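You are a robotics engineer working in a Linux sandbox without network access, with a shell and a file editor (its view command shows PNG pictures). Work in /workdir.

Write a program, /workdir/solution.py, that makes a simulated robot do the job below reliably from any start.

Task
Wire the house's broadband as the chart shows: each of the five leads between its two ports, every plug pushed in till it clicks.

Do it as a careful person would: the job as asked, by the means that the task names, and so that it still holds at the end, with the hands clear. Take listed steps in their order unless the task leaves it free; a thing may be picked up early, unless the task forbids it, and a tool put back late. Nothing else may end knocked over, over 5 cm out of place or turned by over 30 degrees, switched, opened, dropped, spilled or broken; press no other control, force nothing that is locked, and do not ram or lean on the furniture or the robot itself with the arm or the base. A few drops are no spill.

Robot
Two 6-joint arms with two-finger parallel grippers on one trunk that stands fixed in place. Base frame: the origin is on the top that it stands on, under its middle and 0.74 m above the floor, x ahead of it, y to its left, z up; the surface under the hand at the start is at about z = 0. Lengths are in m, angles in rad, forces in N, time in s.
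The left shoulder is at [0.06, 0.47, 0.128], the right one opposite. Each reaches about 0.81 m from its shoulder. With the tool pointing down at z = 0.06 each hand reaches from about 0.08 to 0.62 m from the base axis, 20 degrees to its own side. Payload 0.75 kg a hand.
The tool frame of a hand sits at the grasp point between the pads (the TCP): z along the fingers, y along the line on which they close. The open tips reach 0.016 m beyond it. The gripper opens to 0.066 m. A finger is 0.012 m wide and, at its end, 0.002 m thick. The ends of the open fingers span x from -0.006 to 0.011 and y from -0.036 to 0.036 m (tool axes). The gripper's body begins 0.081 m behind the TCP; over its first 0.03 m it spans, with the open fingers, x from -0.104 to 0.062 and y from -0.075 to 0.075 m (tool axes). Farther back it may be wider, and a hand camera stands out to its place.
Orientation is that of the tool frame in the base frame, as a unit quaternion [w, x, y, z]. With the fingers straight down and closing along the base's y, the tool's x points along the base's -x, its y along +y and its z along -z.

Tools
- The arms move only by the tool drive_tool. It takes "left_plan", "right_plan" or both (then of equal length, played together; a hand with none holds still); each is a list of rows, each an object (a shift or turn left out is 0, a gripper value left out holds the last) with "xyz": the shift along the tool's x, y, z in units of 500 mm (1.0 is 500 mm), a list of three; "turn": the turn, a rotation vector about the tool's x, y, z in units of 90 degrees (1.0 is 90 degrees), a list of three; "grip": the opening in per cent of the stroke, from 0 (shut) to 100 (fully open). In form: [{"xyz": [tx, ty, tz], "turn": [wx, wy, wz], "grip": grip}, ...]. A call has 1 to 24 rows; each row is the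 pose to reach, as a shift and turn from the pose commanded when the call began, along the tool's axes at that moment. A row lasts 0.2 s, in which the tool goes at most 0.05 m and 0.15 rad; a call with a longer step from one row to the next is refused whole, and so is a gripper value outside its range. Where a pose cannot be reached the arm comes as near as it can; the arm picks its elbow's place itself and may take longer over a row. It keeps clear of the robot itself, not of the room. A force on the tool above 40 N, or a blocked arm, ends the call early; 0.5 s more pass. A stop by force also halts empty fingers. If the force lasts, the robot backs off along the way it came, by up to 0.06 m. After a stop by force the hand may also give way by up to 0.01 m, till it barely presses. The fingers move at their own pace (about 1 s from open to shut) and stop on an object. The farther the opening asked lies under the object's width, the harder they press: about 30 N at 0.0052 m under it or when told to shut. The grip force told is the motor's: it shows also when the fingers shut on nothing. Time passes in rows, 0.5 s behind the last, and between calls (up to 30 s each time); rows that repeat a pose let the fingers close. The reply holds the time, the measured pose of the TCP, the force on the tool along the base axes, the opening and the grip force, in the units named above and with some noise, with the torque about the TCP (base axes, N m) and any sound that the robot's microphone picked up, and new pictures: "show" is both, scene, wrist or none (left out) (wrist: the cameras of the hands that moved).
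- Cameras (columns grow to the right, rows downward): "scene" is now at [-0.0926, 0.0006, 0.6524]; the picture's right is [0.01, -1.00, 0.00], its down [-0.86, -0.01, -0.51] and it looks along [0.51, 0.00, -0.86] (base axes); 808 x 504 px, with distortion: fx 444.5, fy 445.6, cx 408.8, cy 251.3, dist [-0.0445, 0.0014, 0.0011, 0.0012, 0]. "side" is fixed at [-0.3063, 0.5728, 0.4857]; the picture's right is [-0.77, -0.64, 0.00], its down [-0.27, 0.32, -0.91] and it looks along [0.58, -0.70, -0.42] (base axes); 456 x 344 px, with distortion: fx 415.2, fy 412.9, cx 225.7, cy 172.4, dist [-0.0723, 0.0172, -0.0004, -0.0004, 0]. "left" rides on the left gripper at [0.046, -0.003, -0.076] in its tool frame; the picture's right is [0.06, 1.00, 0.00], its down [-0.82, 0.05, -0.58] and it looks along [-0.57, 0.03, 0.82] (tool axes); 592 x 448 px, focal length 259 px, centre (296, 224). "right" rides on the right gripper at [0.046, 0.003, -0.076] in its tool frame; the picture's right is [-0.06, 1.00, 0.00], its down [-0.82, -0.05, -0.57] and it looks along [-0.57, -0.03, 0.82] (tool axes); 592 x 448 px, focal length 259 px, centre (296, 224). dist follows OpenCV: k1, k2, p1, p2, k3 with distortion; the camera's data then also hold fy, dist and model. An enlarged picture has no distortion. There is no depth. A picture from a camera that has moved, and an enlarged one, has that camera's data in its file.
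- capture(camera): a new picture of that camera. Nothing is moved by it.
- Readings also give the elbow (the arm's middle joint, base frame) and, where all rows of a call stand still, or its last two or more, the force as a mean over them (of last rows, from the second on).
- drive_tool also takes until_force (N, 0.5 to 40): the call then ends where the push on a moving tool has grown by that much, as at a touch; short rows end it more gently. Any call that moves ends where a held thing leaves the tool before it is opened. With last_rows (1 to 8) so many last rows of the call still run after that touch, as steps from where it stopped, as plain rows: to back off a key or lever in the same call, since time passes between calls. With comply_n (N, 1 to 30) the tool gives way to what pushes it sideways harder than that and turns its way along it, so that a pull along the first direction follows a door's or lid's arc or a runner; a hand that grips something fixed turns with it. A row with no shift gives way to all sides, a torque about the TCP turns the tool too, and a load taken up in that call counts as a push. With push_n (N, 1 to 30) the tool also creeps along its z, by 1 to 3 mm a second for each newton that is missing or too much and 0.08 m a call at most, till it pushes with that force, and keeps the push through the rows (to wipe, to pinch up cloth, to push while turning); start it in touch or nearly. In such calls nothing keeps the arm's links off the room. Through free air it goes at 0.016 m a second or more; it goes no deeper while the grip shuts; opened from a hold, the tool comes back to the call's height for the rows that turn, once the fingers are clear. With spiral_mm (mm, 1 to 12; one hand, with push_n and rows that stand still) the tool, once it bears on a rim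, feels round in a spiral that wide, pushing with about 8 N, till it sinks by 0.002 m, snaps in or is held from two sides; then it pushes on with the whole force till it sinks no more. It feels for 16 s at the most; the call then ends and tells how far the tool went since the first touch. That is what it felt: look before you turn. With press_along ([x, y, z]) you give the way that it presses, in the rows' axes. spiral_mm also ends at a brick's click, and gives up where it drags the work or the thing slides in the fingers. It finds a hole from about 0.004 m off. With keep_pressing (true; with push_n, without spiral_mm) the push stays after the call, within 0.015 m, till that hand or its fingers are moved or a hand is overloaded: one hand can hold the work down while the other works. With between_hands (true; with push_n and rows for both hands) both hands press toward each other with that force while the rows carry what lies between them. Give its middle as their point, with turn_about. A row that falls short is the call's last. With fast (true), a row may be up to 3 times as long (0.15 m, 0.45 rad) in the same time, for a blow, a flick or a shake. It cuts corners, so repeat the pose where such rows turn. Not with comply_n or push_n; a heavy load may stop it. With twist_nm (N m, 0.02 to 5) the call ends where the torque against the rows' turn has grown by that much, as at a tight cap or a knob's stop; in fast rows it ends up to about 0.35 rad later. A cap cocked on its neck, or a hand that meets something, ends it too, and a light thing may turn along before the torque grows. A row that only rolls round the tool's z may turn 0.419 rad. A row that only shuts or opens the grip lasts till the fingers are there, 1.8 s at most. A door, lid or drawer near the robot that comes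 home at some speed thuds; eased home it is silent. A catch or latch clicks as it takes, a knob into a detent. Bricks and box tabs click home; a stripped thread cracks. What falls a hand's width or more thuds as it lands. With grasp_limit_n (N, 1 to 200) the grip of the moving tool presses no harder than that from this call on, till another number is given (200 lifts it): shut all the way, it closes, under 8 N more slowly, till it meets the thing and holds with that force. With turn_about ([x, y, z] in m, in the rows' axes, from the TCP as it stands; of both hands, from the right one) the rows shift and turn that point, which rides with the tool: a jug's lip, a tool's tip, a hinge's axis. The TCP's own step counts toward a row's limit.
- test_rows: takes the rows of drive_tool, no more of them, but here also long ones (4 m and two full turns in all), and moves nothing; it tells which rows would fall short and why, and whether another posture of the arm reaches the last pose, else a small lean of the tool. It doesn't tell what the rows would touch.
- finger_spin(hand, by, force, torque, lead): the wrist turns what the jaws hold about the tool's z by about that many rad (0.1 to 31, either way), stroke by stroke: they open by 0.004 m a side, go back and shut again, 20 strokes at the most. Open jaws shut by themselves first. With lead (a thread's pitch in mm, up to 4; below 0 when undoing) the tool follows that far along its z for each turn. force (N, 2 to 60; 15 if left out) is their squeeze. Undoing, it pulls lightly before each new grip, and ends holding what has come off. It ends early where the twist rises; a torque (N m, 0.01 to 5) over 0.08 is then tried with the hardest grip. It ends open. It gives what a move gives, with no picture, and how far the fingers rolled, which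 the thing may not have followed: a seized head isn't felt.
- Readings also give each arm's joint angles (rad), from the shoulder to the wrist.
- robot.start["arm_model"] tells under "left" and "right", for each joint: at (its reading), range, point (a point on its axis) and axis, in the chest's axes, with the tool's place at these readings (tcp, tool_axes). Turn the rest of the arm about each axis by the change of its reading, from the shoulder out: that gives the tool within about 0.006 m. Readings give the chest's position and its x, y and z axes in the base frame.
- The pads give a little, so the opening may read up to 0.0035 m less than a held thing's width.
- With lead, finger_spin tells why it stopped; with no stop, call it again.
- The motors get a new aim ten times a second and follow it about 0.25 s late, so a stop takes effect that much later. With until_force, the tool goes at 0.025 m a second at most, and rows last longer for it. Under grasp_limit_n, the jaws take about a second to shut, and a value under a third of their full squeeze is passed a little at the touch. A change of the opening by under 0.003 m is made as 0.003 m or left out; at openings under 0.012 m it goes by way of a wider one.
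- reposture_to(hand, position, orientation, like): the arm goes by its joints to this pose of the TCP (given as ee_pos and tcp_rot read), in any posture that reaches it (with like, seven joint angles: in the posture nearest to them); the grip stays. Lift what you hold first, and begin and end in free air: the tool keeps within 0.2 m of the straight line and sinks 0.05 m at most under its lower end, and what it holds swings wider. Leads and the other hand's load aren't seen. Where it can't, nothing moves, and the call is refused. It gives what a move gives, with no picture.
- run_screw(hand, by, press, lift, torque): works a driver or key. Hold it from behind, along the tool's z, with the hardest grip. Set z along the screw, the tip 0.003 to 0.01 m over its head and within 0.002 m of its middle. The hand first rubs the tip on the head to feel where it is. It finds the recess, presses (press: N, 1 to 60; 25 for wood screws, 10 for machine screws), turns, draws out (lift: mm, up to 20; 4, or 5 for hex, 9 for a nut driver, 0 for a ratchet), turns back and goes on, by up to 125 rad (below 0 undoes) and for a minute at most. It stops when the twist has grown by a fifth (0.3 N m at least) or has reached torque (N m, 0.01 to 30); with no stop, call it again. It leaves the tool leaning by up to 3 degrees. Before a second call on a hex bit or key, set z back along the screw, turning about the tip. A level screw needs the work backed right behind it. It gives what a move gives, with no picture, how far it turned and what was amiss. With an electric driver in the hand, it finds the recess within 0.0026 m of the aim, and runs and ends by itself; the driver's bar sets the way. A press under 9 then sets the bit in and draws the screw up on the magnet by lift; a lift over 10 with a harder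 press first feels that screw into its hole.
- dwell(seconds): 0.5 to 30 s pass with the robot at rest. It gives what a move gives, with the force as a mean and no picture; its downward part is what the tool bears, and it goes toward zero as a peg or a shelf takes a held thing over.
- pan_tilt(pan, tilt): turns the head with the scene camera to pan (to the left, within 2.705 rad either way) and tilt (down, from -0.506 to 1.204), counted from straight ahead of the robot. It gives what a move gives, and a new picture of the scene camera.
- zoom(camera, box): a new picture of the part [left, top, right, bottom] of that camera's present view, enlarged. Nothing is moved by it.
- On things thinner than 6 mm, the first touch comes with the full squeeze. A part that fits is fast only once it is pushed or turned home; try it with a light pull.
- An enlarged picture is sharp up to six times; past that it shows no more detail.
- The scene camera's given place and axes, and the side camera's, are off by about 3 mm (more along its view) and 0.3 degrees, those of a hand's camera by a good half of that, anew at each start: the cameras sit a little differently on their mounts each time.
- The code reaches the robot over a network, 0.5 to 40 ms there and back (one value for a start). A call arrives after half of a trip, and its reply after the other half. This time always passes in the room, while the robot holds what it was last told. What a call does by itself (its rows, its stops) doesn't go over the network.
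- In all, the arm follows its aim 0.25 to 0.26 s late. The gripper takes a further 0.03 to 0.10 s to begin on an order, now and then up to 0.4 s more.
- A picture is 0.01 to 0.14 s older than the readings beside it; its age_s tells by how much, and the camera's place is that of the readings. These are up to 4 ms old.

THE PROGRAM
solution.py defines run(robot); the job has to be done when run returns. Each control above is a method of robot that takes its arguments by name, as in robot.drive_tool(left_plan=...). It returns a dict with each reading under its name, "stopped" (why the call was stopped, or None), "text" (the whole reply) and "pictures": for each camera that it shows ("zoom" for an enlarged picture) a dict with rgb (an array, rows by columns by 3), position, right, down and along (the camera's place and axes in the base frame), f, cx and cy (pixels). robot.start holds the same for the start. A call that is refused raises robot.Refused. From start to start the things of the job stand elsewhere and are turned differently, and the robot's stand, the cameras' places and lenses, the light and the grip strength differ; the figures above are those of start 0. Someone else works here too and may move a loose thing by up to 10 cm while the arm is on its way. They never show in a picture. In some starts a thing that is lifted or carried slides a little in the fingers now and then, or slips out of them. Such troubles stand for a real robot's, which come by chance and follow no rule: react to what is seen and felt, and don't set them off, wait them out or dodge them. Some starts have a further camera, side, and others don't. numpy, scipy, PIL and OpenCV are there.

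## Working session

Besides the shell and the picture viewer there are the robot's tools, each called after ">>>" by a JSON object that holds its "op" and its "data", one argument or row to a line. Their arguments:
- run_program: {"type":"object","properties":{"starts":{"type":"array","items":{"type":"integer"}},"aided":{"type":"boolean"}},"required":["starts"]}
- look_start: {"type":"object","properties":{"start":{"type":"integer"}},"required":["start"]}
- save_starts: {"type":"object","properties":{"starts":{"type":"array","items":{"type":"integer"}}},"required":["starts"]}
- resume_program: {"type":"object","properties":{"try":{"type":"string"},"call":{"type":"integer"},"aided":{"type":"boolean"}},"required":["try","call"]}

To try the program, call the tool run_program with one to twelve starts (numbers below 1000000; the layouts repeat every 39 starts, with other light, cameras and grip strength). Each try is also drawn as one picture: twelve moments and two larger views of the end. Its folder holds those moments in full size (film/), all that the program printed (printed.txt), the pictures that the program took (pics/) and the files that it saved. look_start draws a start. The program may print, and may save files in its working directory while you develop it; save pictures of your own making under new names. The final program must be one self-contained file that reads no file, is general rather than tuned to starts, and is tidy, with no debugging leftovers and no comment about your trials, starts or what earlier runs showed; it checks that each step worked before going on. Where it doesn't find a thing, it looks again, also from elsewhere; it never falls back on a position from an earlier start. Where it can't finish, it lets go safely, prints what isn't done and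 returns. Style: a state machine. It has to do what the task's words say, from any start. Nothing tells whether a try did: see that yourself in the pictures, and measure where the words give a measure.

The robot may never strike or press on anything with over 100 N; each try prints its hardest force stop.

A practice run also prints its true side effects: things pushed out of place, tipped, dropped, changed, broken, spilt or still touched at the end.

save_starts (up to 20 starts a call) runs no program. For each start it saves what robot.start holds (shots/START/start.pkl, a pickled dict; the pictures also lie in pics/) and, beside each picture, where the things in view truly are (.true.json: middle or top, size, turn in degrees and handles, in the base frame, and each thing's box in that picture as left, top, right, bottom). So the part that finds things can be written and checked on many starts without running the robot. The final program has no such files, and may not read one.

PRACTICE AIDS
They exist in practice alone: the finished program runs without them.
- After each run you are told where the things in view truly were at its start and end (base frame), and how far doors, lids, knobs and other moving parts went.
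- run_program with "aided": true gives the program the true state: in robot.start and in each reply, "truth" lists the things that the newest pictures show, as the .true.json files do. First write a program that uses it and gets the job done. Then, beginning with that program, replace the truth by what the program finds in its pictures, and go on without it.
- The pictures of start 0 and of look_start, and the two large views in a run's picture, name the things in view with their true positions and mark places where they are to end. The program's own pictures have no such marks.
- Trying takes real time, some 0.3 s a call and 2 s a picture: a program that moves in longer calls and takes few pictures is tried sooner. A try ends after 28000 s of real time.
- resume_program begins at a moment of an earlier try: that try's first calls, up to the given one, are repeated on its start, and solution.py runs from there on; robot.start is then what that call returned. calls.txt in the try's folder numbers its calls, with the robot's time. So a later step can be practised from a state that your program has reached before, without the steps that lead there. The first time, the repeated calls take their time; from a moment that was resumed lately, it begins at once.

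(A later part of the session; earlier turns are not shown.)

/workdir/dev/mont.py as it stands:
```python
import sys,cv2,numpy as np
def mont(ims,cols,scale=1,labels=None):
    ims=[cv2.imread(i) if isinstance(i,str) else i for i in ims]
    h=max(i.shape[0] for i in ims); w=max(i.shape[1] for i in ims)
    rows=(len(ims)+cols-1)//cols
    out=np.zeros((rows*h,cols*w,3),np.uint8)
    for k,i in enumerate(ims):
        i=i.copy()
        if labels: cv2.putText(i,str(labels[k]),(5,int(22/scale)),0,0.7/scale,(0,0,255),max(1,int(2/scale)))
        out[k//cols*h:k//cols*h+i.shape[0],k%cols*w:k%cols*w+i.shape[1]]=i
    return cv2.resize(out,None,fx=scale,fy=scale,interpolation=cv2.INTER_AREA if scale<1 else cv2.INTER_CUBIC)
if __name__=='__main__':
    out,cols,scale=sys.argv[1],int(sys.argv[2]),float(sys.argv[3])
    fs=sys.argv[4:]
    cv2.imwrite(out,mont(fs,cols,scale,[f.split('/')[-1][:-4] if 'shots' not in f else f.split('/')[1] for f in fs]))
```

```bash
cd /workdir/dev && grep -v " go " ../runs/074_start74/log.txt | awk '$1+0>=465 && $1+0<=900' | cut -c1-190 | grep -v "state" | head -150; cat sh.py; cat top.py
```

```text
   470.2 survey gree>ROOM 2 shift235 22.5 | gree>ROOM 2 shift220 23.0 | gree>ROOM 2 shift250 24.0 | gree>LAN 1 wire0 29.4 | gree>LAN 1 shift235 29.9 | gree>LAN 1 shift220 30.4 | gree>LAN 1 s
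470.2 step green ROOM 2 left shift 0.235 
   478.8 cord 0.74 [1.2 9.1 -3.6 -0.0 -0.0 20.0] s074
   483.5 cord 0.747 [-2.1 -5.1 2.9 0.0 0.0 -10.0] s075
   486.7 down [-0.9 -0.5 0.2 0.0 0.0 0.0] [ 0.3 -3.3 -1.1] 
   488.2 down [0.1 -0.3 0.4 0.0 0.0 0.0] [-0.6  2.8  0.8] 
   489.5 down [0.3 0.6 0.7 0.0 0.0 0.0] [-0.1  1.2  2.4] 
   490.6 width 0 
490.6 trouble grasp the fingers did not close on the lead alone 
   502.4 survey gree>ROOM 2 shift220 23.5 | gree>ROOM 2 shift250 24.5 | gree>ROOM 2 shift235 27.0 | gree>LAN 1 wire0 29.4 | gree>LAN 1 shift235 29.9 | gree>LAN 1 shift220 30.4 | gree>LAN 1 s
502.4 step green ROOM 2 left shift 0.22 
   511.3 cord 0.766 [-1.6 9.2 3.2 -0.0 0.0 5.0] s077
   515.5 cord 0.742 [1.4 -2.6 -2.2 -0.0 0.0 -0.0] s078
   517.1 down [0.6 0.9 -0.9 0.0 0.0 0.0] [-1.2  3.5  1.3] 
   518.6 down [-0.0 0.6 -0.7 0.0 0.0 0.0] [ 0.8 -0.4  1.3] 
   519.8 down [-0.5 0.7 -0.8 0.0 0.0 0.0] [ 0.2 -0.7  2.2] 
   520.7 width 0.003 
   520.7 pinch green {'grey': 0.0, 'blue': 0.0, 'green': 1.2, 'yellow': 0.0, 'red': 0.0} s079
   523.8 lay [0.12 0.04 0.02] 0.234 
   546.6 survey gree>ROOM 2 wire0 23.0 | gree>LAN 1 wire0 23.7 | gree>ROOM 2 lay0 24.5 | gree>ROOM 2 lay30 24.7 | gree>LAN 1 lay0 25.2 | gree>ROOM 2 lay45 25.3 | gree>LAN 1 lay30 25.4 | gree
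546.6 step green ROOM 2 right wire 0 
   555.6 plug 0.926 True 0.896 [1.2 -0.2 -4.9 -0.4 1.7 0.7] s081
   560.5 plug 0.925 True 0.923 [-0.2 0.2 1.6 -0.4 -0.1 -0.0] s082
   564.2 down [0.2 1.0 0.3 0.0 0.0 0.0] [-2.2 -5.3  0.2] 
   566.0 down [-0.8 -0.7 0.4 0.0 0.0 0.0] [-1.4 -0.7  4.7] 
   567.1 width 0.0129 
   570.0 held True 0.953 [-1.4 -0.2 1.2 -0.1 0.7 -0.5] s083
   574.3 held True 0.966 [-1.2 -0.2 1.2 -0.1 0.7 -0.5] s084
   574.3 sight 56 1 [-26.9 -0.0 0.7 -0.1 -0.0 -0.1] s085
   576.3 at [-9.7 1.1 0.4 0.0 -0.1 -0.1] 
   576.3 held True 0.992 [-1.2 -0.2 1.2 -0.0 0.6 -0.5] s086
   576.3 sight 31 1 [-9.7 1.0 0.5 0.0 -0.2 -0.1] s087
   578.1 try [-3.2 -0.3 -0.4 0.0 -0.2 -0.1] 
   579.5 in 0 [0.7 0.4 -0.3 0.1 0.1 0.0] [-3.3 -3.1  0.1] 
   580.6 in 2 [2.8 -0.2 0.0 0.0 0.1 -0.0] [-5.5 -3.5  0.5] 
   581.7 in 4.5 [4.7 -0.2 -0.0 0.2 0.0 0.3] [-8.7 -4.   1.9] 
   587.4 push 12 [9.2 -0.6 0.3 0.4 0.3 -0.1] [-15.4   0.    0.5] False False 0.0111 
   591.7 text heard: snap 
   591.7 push 15 [12.0 -0.2 0.2 0.3 -0.2 0.2] [-16.6   0.6  -0.1] False True 0.00931 
   592.5 relaxed [12.0 -0.3 0.1 0.2 -0.2 0.2] [ 1.5  0.1 -1.5] True 
   599.7 survey gree>LAN 1 wire0 0.0 | gree>LAN 1 lay0 1.5 | gree>LAN 1 lay30 1.7 | gree>LAN 1 lay45 1.9 | gree>LAN 1 lay55 2.1 | gree>LAN 1 lay65 2.4 | gree>LAN 1 lay75 2.6 | gree>LAN 1 lay
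599.7 step green LAN 1 right wire 0 
   608.9 plug 0.916 True 0.979 [4.0 -1.0 -1.8 0.3 0.9 0.0] s089
   613.5 plug 0.844 True 0.956 [-1.6 -0.2 0.8 0.1 0.8 0.0] s090
   615.8 down [1.1 -0.6 0.2 0.0 0.0 0.0] [-2.6 -4.5  0.7] 
   617.5 down [0.3 -0.8 0.2 0.0 0.0 0.0] [-1.9 -4.7  2.7] 
   618.5 width 0.0129 
   621.4 held True 0.94 [-3.5 -0.1 0.7 -0.1 0.9 -0.1] s091
   626.0 held True 0.881 [-4.0 0.0 0.9 -0.1 0.9 0.3] s092
   626.0 sight 41 0.651 [-27.3 -1.3 -10.0 -0.0 0.5 0.4] s093
   628.4 at [-9.8 -0.0 -0.8 -0.1 0.2 0.0] 
   628.4 held True 0.913 [-4.1 0.0 0.9 -0.1 0.7 0.3] s094
   628.4 sight 13 0.52 [-9.9 -0.0 -0.7 -0.1 0.1 0.0] s095
   630.4 try [-3.5 0.1 0.7 -0.1 -0.1 0.0] 
   631.8 in 0 [-1.3 2.2 0.3 0.2 0.1 0.1] [-3.3 -6.   0.4] 
   633.1 in 2 [-1.2 1.1 -4.4 -0.2 0.2 0.5] [-1.7  3.6 -0.6] 
   634.4 in 4.5 [-1.3 0.9 -2.8 -0.0 0.3 0.1] [-8.3 -2.8 -2.4] 
   635.7 in 7 [-1.2 2.0 0.4 0.3 0.6 0.2] [-11.   -4.1  -5.2] 
   640.3 in 6 [-1.2 2.4 -0.0 0.2 0.3 0.2] [-8.  -3.3  1. ] 
   644.8 in 8 [-1.2 1.3 -0.2 0.1 0.2 0.2] [-14.5  -8.7   0.2] 
   647.1 back [-20.8 -0.3 -1.6 0.0 0.3 -0.1] 
   647.1 held True 0.952 [-4.1 -0.0 0.9 -0.1 0.8 0.2] s096
   647.1 sight 15 0.405 [-20.8 -0.4 -1.6 0.0 0.4 -0.2] s097
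   648.8 at [-9.3 0.2 -0.8 0.1 0.2 -0.1] 
   648.8 held True 0.912 [-4.1 -0.0 0.9 -0.1 0.7 0.2] s098
   648.8 sight 9 0.36 [-9.3 0.2 -0.8 0.2 0.2 -0.1] s099
   650.8 try [-3.7 -0.6 -0.2 0.0 0.1 -0.1] 
   652.1 in 0 [-1.2 1.4 -0.1 0.1 -0.0 0.1] [-5.8 -8.6  0.4] 
   653.4 in 2 [-1.1 1.8 0.2 0.1 0.1 0.2] [-8.6 -8.1  0.2] 
   654.8 in 4.5 [-1.1 1.8 0.2 0.0 0.1 0.3] [-6.9  0.2  0.9] 
   656.1 in 7 [-1.2 2.2 -1.3 0.0 0.1 0.3] [-14.1  -6.2  -1.9] 
   660.6 in 6 [-1.2 1.3 -0.5 -0.1 0.2 0.2] [-13.8 -10.3   1. ] 
   665.1 in 8 [-1.0 1.2 1.6 -0.1 0.1 0.2] [-16.   -9.4   1.9] 
   667.5 back [-21.4 0.9 0.7 -0.0 0.2 0.0] 
   667.5 held True 0.897 [-4.1 -0.1 0.9 -0.0 0.9 0.0] s100
   667.5 sight 7 0.233 [-21.4 0.8 0.7 0.0 0.4 -0.1] s101
   669.5 at [-8.8 1.1 -1.7 0.1 -0.0 -0.0] 
   669.5 held True 0.913 [-4.1 -0.1 0.9 -0.0 0.8 0.0] s102
   669.5 sight 10 0.357 [-8.8 1.1 -1.7 0.1 -0.1 -0.0] s103
   671.5 try [-2.7 0.2 -0.1 0.2 -0.1 0.0] 
   672.8 in 0 [-1.5 1.7 0.3 0.1 0.1 0.1] [-4.7 -7.6 -0.1] 
   674.1 in 2 [-1.4 0.4 -0.1 -0.3 0.1 0.5] [ 3.3 11.8 -0.1] 
   675.4 in 4.5 [-1.2 0.7 -0.6 -0.1 0.2 0.2] [-11.9  -8.3   0.7] 
   676.8 in 7 [-1.2 0.8 0.0 -0.0 0.4 0.1] [-13.8  -6.8  -1.5] 
   681.3 in 6 [-1.2 0.5 -1.0 -0.3 0.6 0.1] [-12.1  -9.8  -1.1] 
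   685.8 in 8 [-1.1 0.3 -0.6 -0.3 0.4 0.1] [-16.1 -10.9   0.6] 
   688.2 back [-20.9 -1.0 -2.7 -0.3 0.4 0.1] 
   688.2 held True 0.919 [-4.1 -0.1 0.8 0.0 0.9 0.0] s104
   688.2 sight 30 0.6 [-20.9 -1.1 -2.7 -0.2 0.5 0.1] s105
   690.2 at [-10.2 0.5 0.2 -0.2 0.2 0.2] 
   690.2 held True 0.897 [-4.1 -0.0 0.9 0.0 0.9 0.0] s106
   690.2 sight 10 0.417 [-10.3 0.5 0.2 -0.2 0.2 0.2] s107
   692.1 try [-3.7 1.0 -0.5 -0.2 0.2 -0.1] 
   693.5 in 0 [-1.2 1.3 0.5 -0.1 -0.2 0.4] [ 4.  10.  -0.7] 
   694.8 in 2 [-1.4 1.0 -0.7 0.2 -0.2 0.3] [ 3.1 10.6  0.1] 
   696.1 in 4.5 [-1.3 0.8 -1.4 -0.1 0.3 0.3] [-8.6 -5.4  0.4] 
   697.5 in 7 [-1.4 0.9 -1.3 -0.1 0.3 0.3] [-8.7  1.1 -3.1] 
   702.0 in 6 [-1.0 -0.4 -1.2 0.1 0.1 0.1] [-11.1  -9.5  -0.5] 
   706.5 in 8 [-1.0 -0.3 -1.2 -0.1 0.1 0.0] [-12.   -3.5   1.8] 
   708.9 back [-21.1 -1.8 -2.2 -0.0 0.1 -0.1] 
   711.1 lay [0.37 0.03 0.02] 0.082 
   727.0 survey gree>LAN 1 wire0 0.5 | gree>LAN 1 lay0 2.0 | gree>LAN 1 lay30 2.2 | gree>LAN 1 lay45 2.4 | gree>LAN 1 lay55 2.6 | gree>LAN 1 lay65 2.9 | gree>LAN 1 lay75 3.1 | gree>LAN 1 lay
727.0 step green LAN 1 right wire 0 
   736.2 plug 0.915 True 0.791 [-5.7 0.3 -6.3 -2.8 3.0 -3.4] s109
   743.4 plug 0.839 True 0.925 [5.5 -0.0 -4.1 -0.7 1.4 1.5] s110
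   745.6 down [-0.3 0.1 -0.6 0.0 0.0 0.0] [ 2.1  4.7 -2.2] 
   747.4 down [0.5 -0.1 0.7 0.0 0.0 0.0] [-2.5 -3.5  0.5] 
   748.3 width 0.0126 
   751.4 held True 0.752 [9.6 -0.2 -5.9 -0.4 1.2 -0.5] s111
   755.6 held True 0.805 [9.2 -0.2 -5.8 -0.6 0.9 -0.0] s112
   755.6 sight 20 0.364 [-25.7 0.5 -1.5 -0.1 -0.1 0.4] s113
   757.0 held True 0.812 [9.0 -0.2 -5.7 -0.8 1.0 -0.0] s114
   757.0 sight 21 0.375 [-26.1 0.1 -2.6 -0.0 0.1 -0.1] s115
   758.3 held True 0.684 [13.3 -0.2 -6.9 -0.8 -4.1 0.2] s116
758.3 trouble carry the plug does not show in the fingers as it should 
   760.8 lay [ 0.34 -0.    0.02] 0.082 
   777.1 survey gree>LAN 1 wire0 1.0 | gree>LAN 1 lay0 2.5 | gree>LAN 1 lay30 2.7 | gree>LAN 1 lay45 2.9 | gree>LAN 1 lay55 3.1 | gree>LAN 1 lay65 4.5 | gree>LAN 1 lay155 7.8 | gree>LAN 1 la
777.1 step green LAN 1 right wire 0 
   786.0 plug 0.941 True 0.88 [0.7 -0.2 -11.5 -0.0 0.1 -0.5] s118
   790.5 plug 0.909 True 0.876 [10.9 -0.4 -7.0 0.1 1.4 0.1] s119
   792.8 down [0.8 0.7 -0.1 0.0 0.0 0.0] [-1.8 -4.5  1.5] 
   794.6 down [0.8 0.4 0.6 0.0 0.0 0.0] [-2.7 -5.2  2.8] 
   795.5 width 0.0126 
   798.6 held True 0.692 [10.0 -0.1 -5.9 -0.1 0.9 -0.4] s120
798.6 trouble lift the plug does not show in the fingers as it should 
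   800.7 lay [ 0.32 -0.    0.02] 0.082 
   815.8 survey gree>LAN 1 wire0 1.5 | gree>LAN 1 lay0 3.0 | gree>LAN 1 lay30 3.2 | gree>LAN 1 lay45 3.4 | gree>LAN 1 lay55 3.6 | gree>LAN 1 lay65 5.1 | gree>LAN 1 lay145 7.7 | gree>LAN 1 la
815.8 step green LAN 1 right wire 0 
   825.0 plug 0.93 True 0.915 [1.9 0.1 -11.7 0.6 1.2 -0.3] s122
   829.5 plug 0.876 True 0.876 [10.9 -0.5 -6.9 0.1 1.4 -0.1] s123
   831.9 down [0.7 -0.5 1.1 0.0 0.0 0.0] [-2.5 -3.2  1.4] 
   833.6 down [0.2 0.8 0.3 0.0 0.0 0.0] [-2.8 -4.2  1.7] 
   834.5 width 0.0126 
   837.6 held True 0.669 [8.2 -0.2 -5.5 0.1 1.5 -0.3] s124
837.6 trouble lift the plug does not show in the fingers as it should 
   839.7 lay [0.29 0.01 0.02] 0.082 
   855.0 survey gree>LAN 1 wire0 2.0 | gree>LAN 1 lay0 3.5 | gree>LAN 1 lay30 3.7 | gree>LAN 1 lay45 3.9 | gree>LAN 1 lay55 4.1 | gree>LAN 1 lay65 4.4 | gree>LAN 1 lay75 4.6 | gree>LAN 1 lay
855.0 step green LAN 1 right wire 0 
   863.9 plug 0.953 True 0.972 [3.1 -0.2 -11.8 0.0 1.3 -0.7] s126
   868.8 plug 0.892 True 0.883 [10.3 -0.6 -6.6 -0.1 0.9 -0.1] s127
   871.1 down [1.0 -0.6 0.8 0.0 0.0 0.0] [-2.6 -2.5  1.7] 
   872.8 down [0.8 -0.2 0.9 0.0 0.0 0.0] [-2.1 -3.1  1.9] 
   873.9 width 0.0126 
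   877.0 held True 0.635 [10.0 -0.4 -7.3 -0.0 -3.9 -0.5] s128
877.0 trouble lift the plug does not show in the fingers as it should 
   879.1 lay [ 0.28 -0.    0.02] 0.082 
   895.0 survey gree>LAN 1 wire0 2.5 | gree>LAN 1 lay0 4.0 | gree>LAN 1 lay30 4.2 | gree>LAN 1 lay45 4.4 | gree>LAN 1 lay55 4.6 | gree>LAN 1 lay65 4.9 | gree>LAN 1 lay75 5.9 | gree>LAN 1 lay
895.0 step green LAN 1 right wire 0 
# before/after of all errands of a kind: sh.py RUN regex [n after]
import sys,glob,re,cv2,numpy as np
from mont import mont
ims=[];labs=[];n=int(sys.argv[3]) if len(sys.argv)>3 else 1
for run in sorted(glob.glob(f'/workdir/runs/{sys.argv[1]}_*')):
    ev=[]
    for l in open(run+'/log.txt'):
        m=re.search(r' survey .*(s\d+)$',l.strip('\n'))
        if m: ev.append([m[1],'',False])
        elif ' step ' in l: ev[-1][1]=l
        elif 'trouble' in l and ev: ev[-1][2]=True
    for i,(s,l,t) in enumerate(ev):
        if re.search(sys.argv[2],l) and not t:
            for j in range(i,i+n+1):
                j=min(j,len(ev)-1);im=cv2.imread(f'{run}/{ev[j][0]}_survey.jpg');ims.append(im[20:,140:-100]);labs.append(run.split('start')[1]+':%d '%j+' '.join(ev[j][1].split()[3:]))
cols=4 if n!=2 else 6
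cv2.imwrite('v/m.png',mont(ims,cols,1600/cols/ims[0].shape[1],labs))
# top-down montage from the head zooms of any run: top.py RUN_startS idx,idx [x0 x1 y0 y1]
import sys,glob,json,cv2,numpy as np
from mont import mont
run=sys.argv[1];P=[]
for f in sorted(glob.glob(f'/workdir/runs/{run}/pics/*_zoom.json'),key=lambda f:int(f.split('/')[-1].split('_')[0])):
    d=json.load(open(f));n=int(f.split('/')[-1].split('_')[0])
    if d['position'][2]>0.55: P.append((n,f,d))
S=[(a,b) for a,b in zip(P,P[1:]) if b[0]==a[0]+1]
x0,x1,y0,y1=map(float,sys.argv[3:7]) if len(sys.argv)>3 else (0,.52,-.45,.45)
def top(pair,res=1e-3):
    X,Y=np.meshgrid(np.arange(x1,x0,-res),np.arange(y1,y0,-res),indexing='ij');p=np.stack([X,Y,X*0+.006],-1)
    out=np.zeros(X.shape+(3,),np.uint8);best=np.zeros(X.shape)
    for n,f,d in pair:
        im=cv2.imread(f[:-4]+'png');q=(p-d['position'])@np.array([d['right'],d['down'],d['along']]).T
        u=(d['f']*q[...,0]/q[...,2]+d['cx']).astype('f4');v=(d['f']*q[...,1]/q[...,2]+d['cy']).astype('f4')
        m=np.minimum(np.minimum(u,im.shape[1]-u),np.minimum(v,im.shape[0]-v));w=cv2.remap(im,u,v,cv2.INTER_CUBIC)
        out[m>best]=w[m>best];best=np.maximum(best,m)
    return out
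sel=[k for k in eval('['+sys.argv[2]+']') if -len(S)<=k<len(S)]
cols=1 if len(sel)==1 else 2 if len(sel)<=4 else 3 if len(sel)<=9 else 4
res=(y1-y0)/(1560/max(cols,1.5))
cv2.imwrite('/workdir/dev/v/m.png',mont([top(S[k],res) for k in sel],cols,1,[f'{k} #{S[k][0][0]}' for k in sel]));print(len(S),'surveys')
```

```bash
cd /workdir/dev && python3 - <<'E'
import cv2,glob
from mont import mont
r='/workdir/runs/074_start74/'
ids=[88,92,93,97,108,109,110,111,113,118,119,120]
fs=[glob.glob(r+'s%03d_*.jpg'%i)[0] for i in ids]
ims=[cv2.resize(cv2.imread(f),(592,448)) for f in fs]
cv2.imwrite('v/m.png',mont(ims,3,0.9,[f.split('/')[-1] for f in fs]))
E
```

```text
(no output)
```

View /workdir/dev/v/m.png

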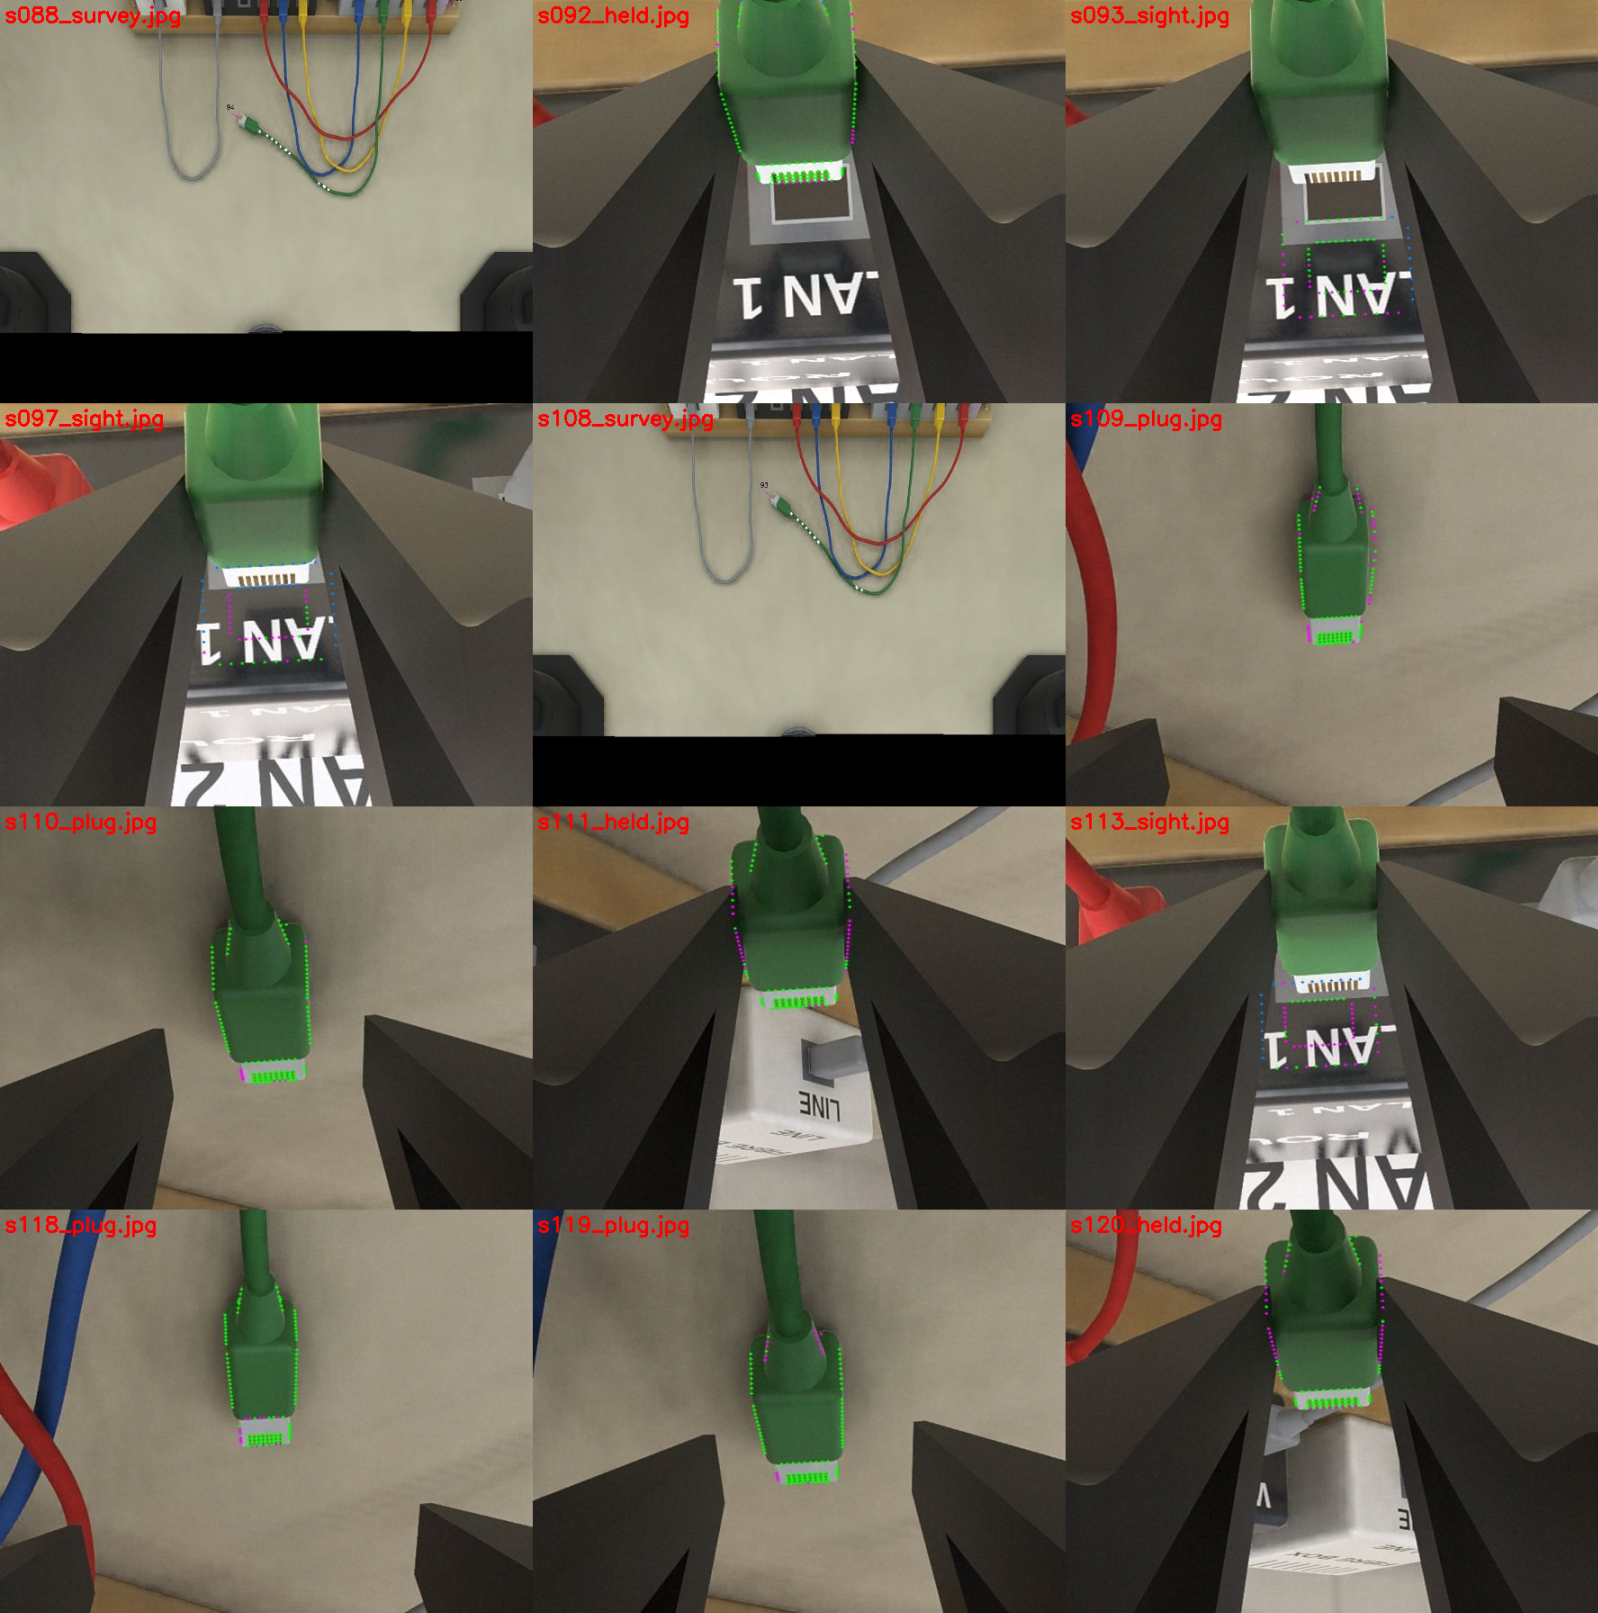

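```bash
cd /workdir/dev && sed -n 18,100p ../src/b_board.py; ls; ls ../runs/074_start74/pics | head -5; ls ../runs/074_start74/pics | wc -l
```

```text
def port_edges(names):
    """The edges of these ports' holes and frames, tagged with the port's number."""
    edges = Edges()
    for number, name in enumerate(PORTS):
        if name not in names:
            continue
        y = PORTS[name]
        for x, w, h, step in ((-0.4 * MM, 6.5 * MM, 4.5 * MM, 1), (0, 11 * MM, 8.5 * MM, FACE_STEP[number])):
            for s in (-1, 1):
                edges.line((x, y + s * w, -0.85 * h), (x, y + s * w, 0.85 * h), (0, s, 0), 8, step, 3 * MM, number)
                edges.line((x, y - 0.85 * w, s * h), (x, y + 0.85 * w, s * h), (0, 0, s), 10, step, 3 * MM, number)
    return edges.table()


def port_scores(view, poses, table, hidden=None):
    """For each pose of the board (to the camera): how much of these edges the picture shows."""
    middle = poses[len(poses) // 2]
    table = table[view.inside(view.pixels(move(middle, table[:, :3])), -view.width / 3)][1::4]
    if len(table) == 0:
        return np.zeros(len(poses))
    points = (table[:, None, :3] + [[-1.2 * MM], [1.2 * MM]] * table[:, None, 6:9]).astype(np.float32)
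    distance = move(middle, table[:, :3])[:, 2].mean()
    grey = logs(blur(view.rgb.mean(2), max(0.6, 0.5 * MM * view.f / distance)))
    scores = []
    for part in np.array_split(poses.astype(np.float32), len(poses) // 2000 + 1):
        pixels = view.pixels(np.einsum("nij,pkj->npki", part[:, :3, :3], points, optimize=True)
                             + part[:, None, None, :3, 3])
        tones, usable = sample(grey, pixels), view.inside(pixels)
        if hidden is not None:
            usable &= sample(hidden, pixels) < 0.5
        steps = (tones[..., 1] - tones[..., 0]) * table[:, 9]
        scores.append(((steps.clip(-0.3, 0.3) - 0.05) * usable.all(2)).sum(1))
    return np.concatenate(scores)


def shifted(poses, shifts):
    """Each pose moved by each shift."""
    out = np.repeat(np.asarray(poses), len(shifts), 0)
    out[:, :3, 3] += np.tile(shifts, (len(poses), 1))
    return out


def find_board(view):
    """The board's pose from a picture of the head camera, or None."""
    to_camera = inv(view.T)
    xs, ys = np.arange(0.25, 0.65, MM), np.arange(-0.6, 0.6, MM)
    places = np.c_[grid(xs, ys), np.full(len(xs) * len(ys), PORT_HEIGHT)]
    grey = logs(blur(view.rgb.mean(2), 0.7))

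    def tone(dy, dz):
        return sample(grey, view.pixels(move(to_camera, places + [0, dy * MM, dz * MM]))).reshape(len(xs), len(ys))

    frame = np.min([tone(9, 0), tone(-9, 0), tone(0, 6.7), tone(0, -6.7)], 0)
    holes = (frame - np.max([tone(3, 0), tone(-3, 0)], 0)).clip(0, 0.4)
    candidates = []
    for yaw in np.arange(-15, 15.1, 0.4) * DEG:
        total = sum(np.roll(holes, (round(np.sin(yaw) * y / MM), -round(np.cos(yaw) * y / MM)), (0, 1)) for y in PORT_Y)
        i, j = np.unravel_index(total.argmax(), total.shape)
        candidates.append(to_camera @ flat_pose(xs[i], ys[j], PORT_HEIGHT, yaw))
    table = port_edges(PORTS)
    T = candidates[port_scores(view, np.array(candidates), table).argmax()]
    fit = fit_edges(view, T, lambda _: table, (T, [0.01, 0.01, 1e-4, 1e-3, 1e-3, 0.05]), np.array([2.5, 1.5, 1]) * MM)
    found = sum(fit.share(number) > 0.4 for number in range(len(PORTS)))
    return view.T @ fit.T if found >= 9 and fit.share() > 0.6 else None


def sight_ports(view, hidden, camera, board, names, spread):
    """Fits these ports in a picture of a hand's camera. spread tells how far the tool's pose may be off."""
    to_camera, in_tool = inv(camera), camera @ inv(view.T) @ board
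    reach = 3 * spread[0]
    across = np.linspace(-reach, reach, 1 + 2 * int(np.ceil(reach / MM)))
    turns = np.arange(-int(spread[5] / DEG), int(spread[5] / DEG) + 1) * 2.5 * DEG
    shifts = grid(across, across, [-reach / 2, 0, reach / 2])
    poses = shifted([to_camera @ pose(turn=(0, 0, turn)) @ in_tool for turn in turns], shifts)
    table = port_edges(names)
    scores = port_scores(view, poses, table, hidden) - 0.5 * (np.tile(norm(shifts), len(turns)) / reach) ** 2
    prior = to_camera @ in_tool, spread_at(inv(in_tool), spread)
    return fit_edges(view, poses[scores.argmax()], lambda _: table, prior, np.array([2, 1.4, 1, 0.7]) * MM, hidden)
an1.py
an10.py
an11.py
an12.py
an13.py
an2.py
an3.py
an4.py
an5.py
an6.py
an7.py
an9.py
bad.py
brd.py
build.py
cal.pkl
cam.py
cl.py
col.py
cs.py
cs2.py
d1.py
e1.py
e2.py
e3.py
e4.py
e5.py
en.py
few.py
fing.py
fm.py
fz.py
geo1.py
geo2.py
geo3.py
geo4.py
gp.py
hp.py
hz.py
kin.py
lg.sh
lib0.py
mkb.py
mont.py
own.py
pd.py
pp.py
probe.py
ps.py
r1.py
rp.py
rq.py
rs.py
rs2.py
sh.py
solution_067.py
src_067
src_069
src_072
src_073
src_074
src_old1
src_old2
src_old3
src_old4
src_old5
src_old6
src_old7
src_old8
st1.py
st2.py
sub.py
sum.py
sv.py
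sv2.py
sx.py
sx2.py
t1.py
t2.py
t3.py
t4.py
t5.py
t6.py
t7.py
t8.py
t9.py
tb.py
tc.py
tc2.py
td.py
tf.py
tg.py
th.py
th2.py
tl.py
tl2.py
top.py
tp.py
tp2.py
tp3.py
tpit.py
tq.py
tr.py
tro.py
ts.py
tw.py
v
vis.py
x0.py
x1.py
x2.py
x3.py
x4.py
x5.py
000_left.json
000_left.png
000_right.json
000_right.png
000_scene.json
680
```

```bash
cd /workdir/dev && cat > sg.py <<'E'
import glob,re,numpy as np
R=[]
for f in sorted(glob.glob('/workdir/runs/0[5-7]*/log.txt')):
    st=''
    for l in open(f):
        if ' state ' in l: st=l.split()[2];first=True
        if ' step ' in l: step=l.strip()
        m=re.match(r'\s+[\d.]+ sight (\d+) (\S+) \[(.*?)\] (s\d+)',l)
        if m: R.append((st,int(m[1]),float(m[2]),np.array(m[3].split(),float),f.split('/')[-2],m[4],step))
for st in ('carry','line_up','back_off'):
    r=[x for x in R if x[0]==st]
    print(st,len(r),'pts',np.percentile([x[1] for x in r],[0,1,5,50]),'share',np.percentile([x[2] for x in r],[0,1,5,50]))
r=[x for x in R if x[0]=='carry']
E=np.array([x[3] for x in r]);print(np.percentile(E,[0,.5,5,50,95,99.5,100],axis=0).round(1))
for x in sorted(r,key=lambda x:x[2])[:30]: print(x[1:])
E
python3 sg.py
```

```text
Traceback (most recent call last):
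  File "/workdir/dev/sg.py", line 9, in <module>
    if m: R.append((st,int(m[1]),float(m[2]),np.array(m[3].split(),float),f.split('/')[-2],m[4],step))
                                             ~~~~~~~~^^^^^^^^^^^^^^^^^^^^
ValueError: could not convert string to float: '-0.1]'
```

```bash
cd /workdir/dev && sed -i 's/\\\[(\.\*?)\\\] (s/\\[([^]]*)\\].* (s/' sg.py && python3 sg.py; cat ps.py | head -40
```

```text
carry 1045 pts [19.   31.44 43.   56.  ] share [0.364   0.97368 1.      1.     ]
line_up 1104 pts [ 9. 23. 26. 31.] share [0.357 1.    1.    1.   ]
back_off 67 pts [ 7.   12.28 27.9  50.  ] share [0.233   0.34652 0.8645  1.     ]
[[-30.5  -7.8 -10.   -0.8  -6.1  -0.6]
 [-29.2  -5.1  -5.3  -0.5  -4.1  -0.5]
 [-27.9  -2.3  -2.6  -0.3  -0.5  -0.3]
 [ -2.3   0.1  -0.1   0.    0.    0. ]
 [  1.2   2.1   1.5   0.3   0.3   0.4]
 [  3.3   4.9   3.7   0.5   0.6   0.6]
 [  5.4   7.1   5.7   0.9   0.9   0.7]]
(20, 0.364, array([-25.7,   0.5,  -1.5,  -0.1,  -0.1,   0.4]), '074_start74', 's113', '727.0 step green LAN 1 right wire 0')
(20, 0.364, array([-26.1,  -0.2,  -2.2,  -0.1,   0.4,  -0.1]), '074_start74', 's281', '2385.9 step green LAN 1 right wire 0')
(21, 0.375, array([-26.1,   0.1,  -2.6,  -0. ,   0.1,  -0.1]), '074_start74', 's115', '727.0 step green LAN 1 right wire 0')
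(21, 0.382, array([-25.4,   0.1,  -2.8,  -0.3,  -0. ,   0.1]), '074_start74', 's283', '2385.9 step green LAN 1 right wire 0')
(19, 0.396, array([-24.2,  -0.7,  -1. ,  -0.1,  -0.2,   0.4]), '074_start74', 's279', '2385.9 step green LAN 1 right wire 0')
(30, 0.469, array([-26.5,  -3.2,  -3.8,  -0.8,   0.6,  -0.1]), '073_start184', 's081', '530.3 step red LAN 2 right wire 0')
(33, 0.524, array([-25.9,  -0.4,  -0.6,  -0.1,   0.2,   0.1]), '074_start68', 's033', '208.6 step red LAN 2 right wire 0')
(34, 0.531, array([0., 0., 0., 0., 0., 0.]), '056_start42', 's029', '174.1 step yellow LAN 4 right wire 0')
(41, 0.651, array([-27.3,  -1.3, -10. ,  -0. ,   0.5,   0.4]), '074_start74', 's093', '599.7 step green LAN 1 right wire 0')
(28, 0.718, array([-3.2,  4.9, -3.9, -0.4, -0.3,  0. ]), '059_start61', 's032', '1852.5 step yellow LAN 4 right wire 0')
(61, 0.953, array([ 5.4,  1.3,  1.2, -0.2,  0.4,  0.1]), '059_start61', 's019', '1680.2 step yellow LAN 4 right wire 0')
(66, 1.0, array([ 2.2,  1. ,  1.3, -0. ,  0.1, -0.1]), '050_start16', 's013', '60.8 step red ROOM 4 right False 0')
(54, 1.0, array([-1.2,  0.3, -1.6, -0.2, -0.2,  0.2]), '050_start16', 's021', '110.3 step red LAN 2 right False 0')
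(56, 1.0, array([-0.3,  0.5,  0.3, -0.1, -0.1,  0.1]), '050_start16', 's029', '160.5 step blue LAN 3 right False 0')
(56, 1.0, array([ 0.1,  1.6, -0.7, -0. , -0.1, -0.1]), '050_start16', 's037', '208.7 step blue ROOM 1 right False 0')
(56, 1.0, array([-0.5,  0.3, -0.1,  0. , -0.1, -0.1]), '050_start16', 's045', '265.9 step green ROOM 2 right False 0')
(62, 1.0, array([-0.9,  0.7, -0.3,  0. , -0.1, -0.1]), '050_start16', 's053', '317.4 step green LAN 1 left False 0')
(64, 1.0, array([ 0.3,  0. ,  0.2,  0. , -0. , -0. ]), '050_start16', 's061', '367.4 step grey WAN left False 0')
(55, 1.0, array([ 0.5,  0.4, -0.2,  0. ,  0. , -0. ]), '050_start16', 's069', '415.8 step grey LINE left False 0')
(64, 1.0, array([-0.4, -0.2,  0.4, -0. , -0.1,  0. ]), '050_start16', 's077', '463.3 step yellow LAN 4 right False 0')
(55, 1.0, array([-0.3,  0.5, -0.5,  0. , -0.1, -0.1]), '050_start16', 's085', '511.7 step yellow ROOM 3 right False 0')
(62, 1.0, array([ 0.3, -1.4,  0.2,  0.1, -0. ,  0. ]), '050_start17', 's010', '26.3 step red ROOM 4 right False 0')
(36, 1.0, array([-1.2,  0.8,  1.2,  0. , -0. , -0.1]), '050_start17', 's022', '90.0 step red LAN 2 right False 0')
(56, 1.0, array([-0.2,  0.1,  0.3,  0. ,  0. , -0. ]), '050_start17', 's030', '144.9 step blue LAN 3 right False 0')
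(54, 1.0, array([ 0.8, -0.6, -0.7,  0. , -0. ,  0. ]), '050_start17', 's038', '190.8 step blue ROOM 1 right False 0')
(57, 1.0, array([-1. ,  0.4,  0.7, -0. , -0. , -0.1]), '050_start17', 's046', '240.0 step yellow LAN 4 right False 0')
(55, 1.0, array([ 1. , -0.6, -1.6,  0. , -0. ,  0. ]), '050_start17', 's054', '285.7 step yellow ROOM 3 right False 0')
(72, 1.0, array([-0.1,  1.4,  0.1, -0.2, -0.1,  0. ]), '050_start17', 's065', '376.0 step green ROOM 2 right False 0')
(53, 1.0, array([-1. ,  0.2,  0.9,  0. , -0.1, -0. ]), '050_start17', 's073', '431.6 step green LAN 1 left False 0')
(64, 1.0, array([-0.6,  0.1, -0. , -0. , -0.2, -0. ]), '050_start17', 's088', '526.6 step grey WAN left False 0')
import sys,glob,re,collections
C=collections.defaultdict(list)
for r in sys.argv[1:]:
  for f in sorted(glob.glob(f'/workdir/runs/{r}_start*/log.txt')):
    key=None;n=0
    for l in open(f):
        m=re.match(r'[\d.]+ step (\w+) (.*) (left|right) (\w+)',l)
        if m: key=m[2]+m[3][0]
        if 'state push_home' in l: n=0
        if re.match(r'\s+[\d.]+ push ',l): n+=1
        if re.match(r'\s+[\d.]+ relaxed',l): C[key].append(n if 'True' in l else 99)
for k in sorted(C): print(k,dict(sorted(collections.Counter(C[k]).items())))
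```

```bash
cd /workdir/dev && cat >> sg.py <<'E'
print()
import cv2
from mont import mont
low=[x for x in R if x[2]<0.96 and not (x[4]=='074_start74' and x[5]>'s093')]
for x in low: print(x)
ims=[cv2.resize(cv2.imread(glob.glob(f'/workdir/runs/{x[4]}/{x[5]}_sight.jpg')[0]),(400,303)) for x in low[:16]]
cv2.imwrite('v/m.png',mont(ims,4,1,[f'{x[4]} {x[5]} {x[2]}' for x in low[:16]]))
E
python3 sg.py | sed -n '42,$p'
```

```text
('carry', 34, 0.531, array([0., 0., 0., 0., 0., 0.]), '056_start42', 's029', '174.1 step yellow LAN 4 right wire 0')
('carry', 61, 0.953, array([ 5.4,  1.3,  1.2, -0.2,  0.4,  0.1]), '059_start61', 's019', '1680.2 step yellow LAN 4 right wire 0')
('line_up', 41, 0.932, array([ 1.4,  0.4,  1.1, -0. ,  0.1,  0. ]), '059_start61', 's021', '1680.2 step yellow LAN 4 right wire 0')
('back_off', 52, 0.945, array([-0.4, -0.5, -0.6, -0. , -0. ,  0.1]), '059_start61', 's023', '1680.2 step yellow LAN 4 right wire 0')
('carry', 28, 0.718, array([-3.2,  4.9, -3.9, -0.4, -0.3,  0. ]), '059_start61', 's032', '1852.5 step yellow LAN 4 right wire 0')
('line_up', 28, 0.875, array([ 0.7,  0.3,  0.5, -0. ,  0. ,  0. ]), '059_start61', 's034', '1852.5 step yellow LAN 4 right wire 0')
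('back_off', 30, 0.882, array([-0.8, -0.4, -0.8, -0. , -0.1,  0. ]), '059_start61', 's036', '1852.5 step yellow LAN 4 right wire 0')
('line_up', 29, 0.644, array([ 2. , -1.2,  1.7,  0. ,  0.1,  0.1]), '059_start61', 's038', '1852.5 step yellow LAN 4 right wire 0')
('back_off', 48, 0.857, array([-0.3, -0.9, -0.9, -0. , -0. ,  0.1]), '059_start61', 's040', '1852.5 step yellow LAN 4 right wire 0')
('line_up', 29, 0.853, array([ 0.8,  0.4,  0.6, -0. ,  0. ,  0. ]), '059_start61', 's042', '1852.5 step yellow LAN 4 right wire 0')
('line_up', 18, 0.643, array([-0.4,  0. , -0.2,  0. , -0. , -0. ]), '064_start43', 's080', '469.8 step grey WAN left wire 0')
('carry', 30, 0.469, array([-26.5,  -3.2,  -3.8,  -0.8,   0.6,  -0.1]), '073_start184', 's081', '530.3 step red LAN 2 right wire 0')
('carry', 33, 0.524, array([-25.9,  -0.4,  -0.6,  -0.1,   0.2,   0.1]), '074_start68', 's033', '208.6 step red LAN 2 right wire 0')
('carry', 41, 0.651, array([-27.3,  -1.3, -10. ,  -0. ,   0.5,   0.4]), '074_start74', 's093', '599.7 step green LAN 1 right wire 0')
```

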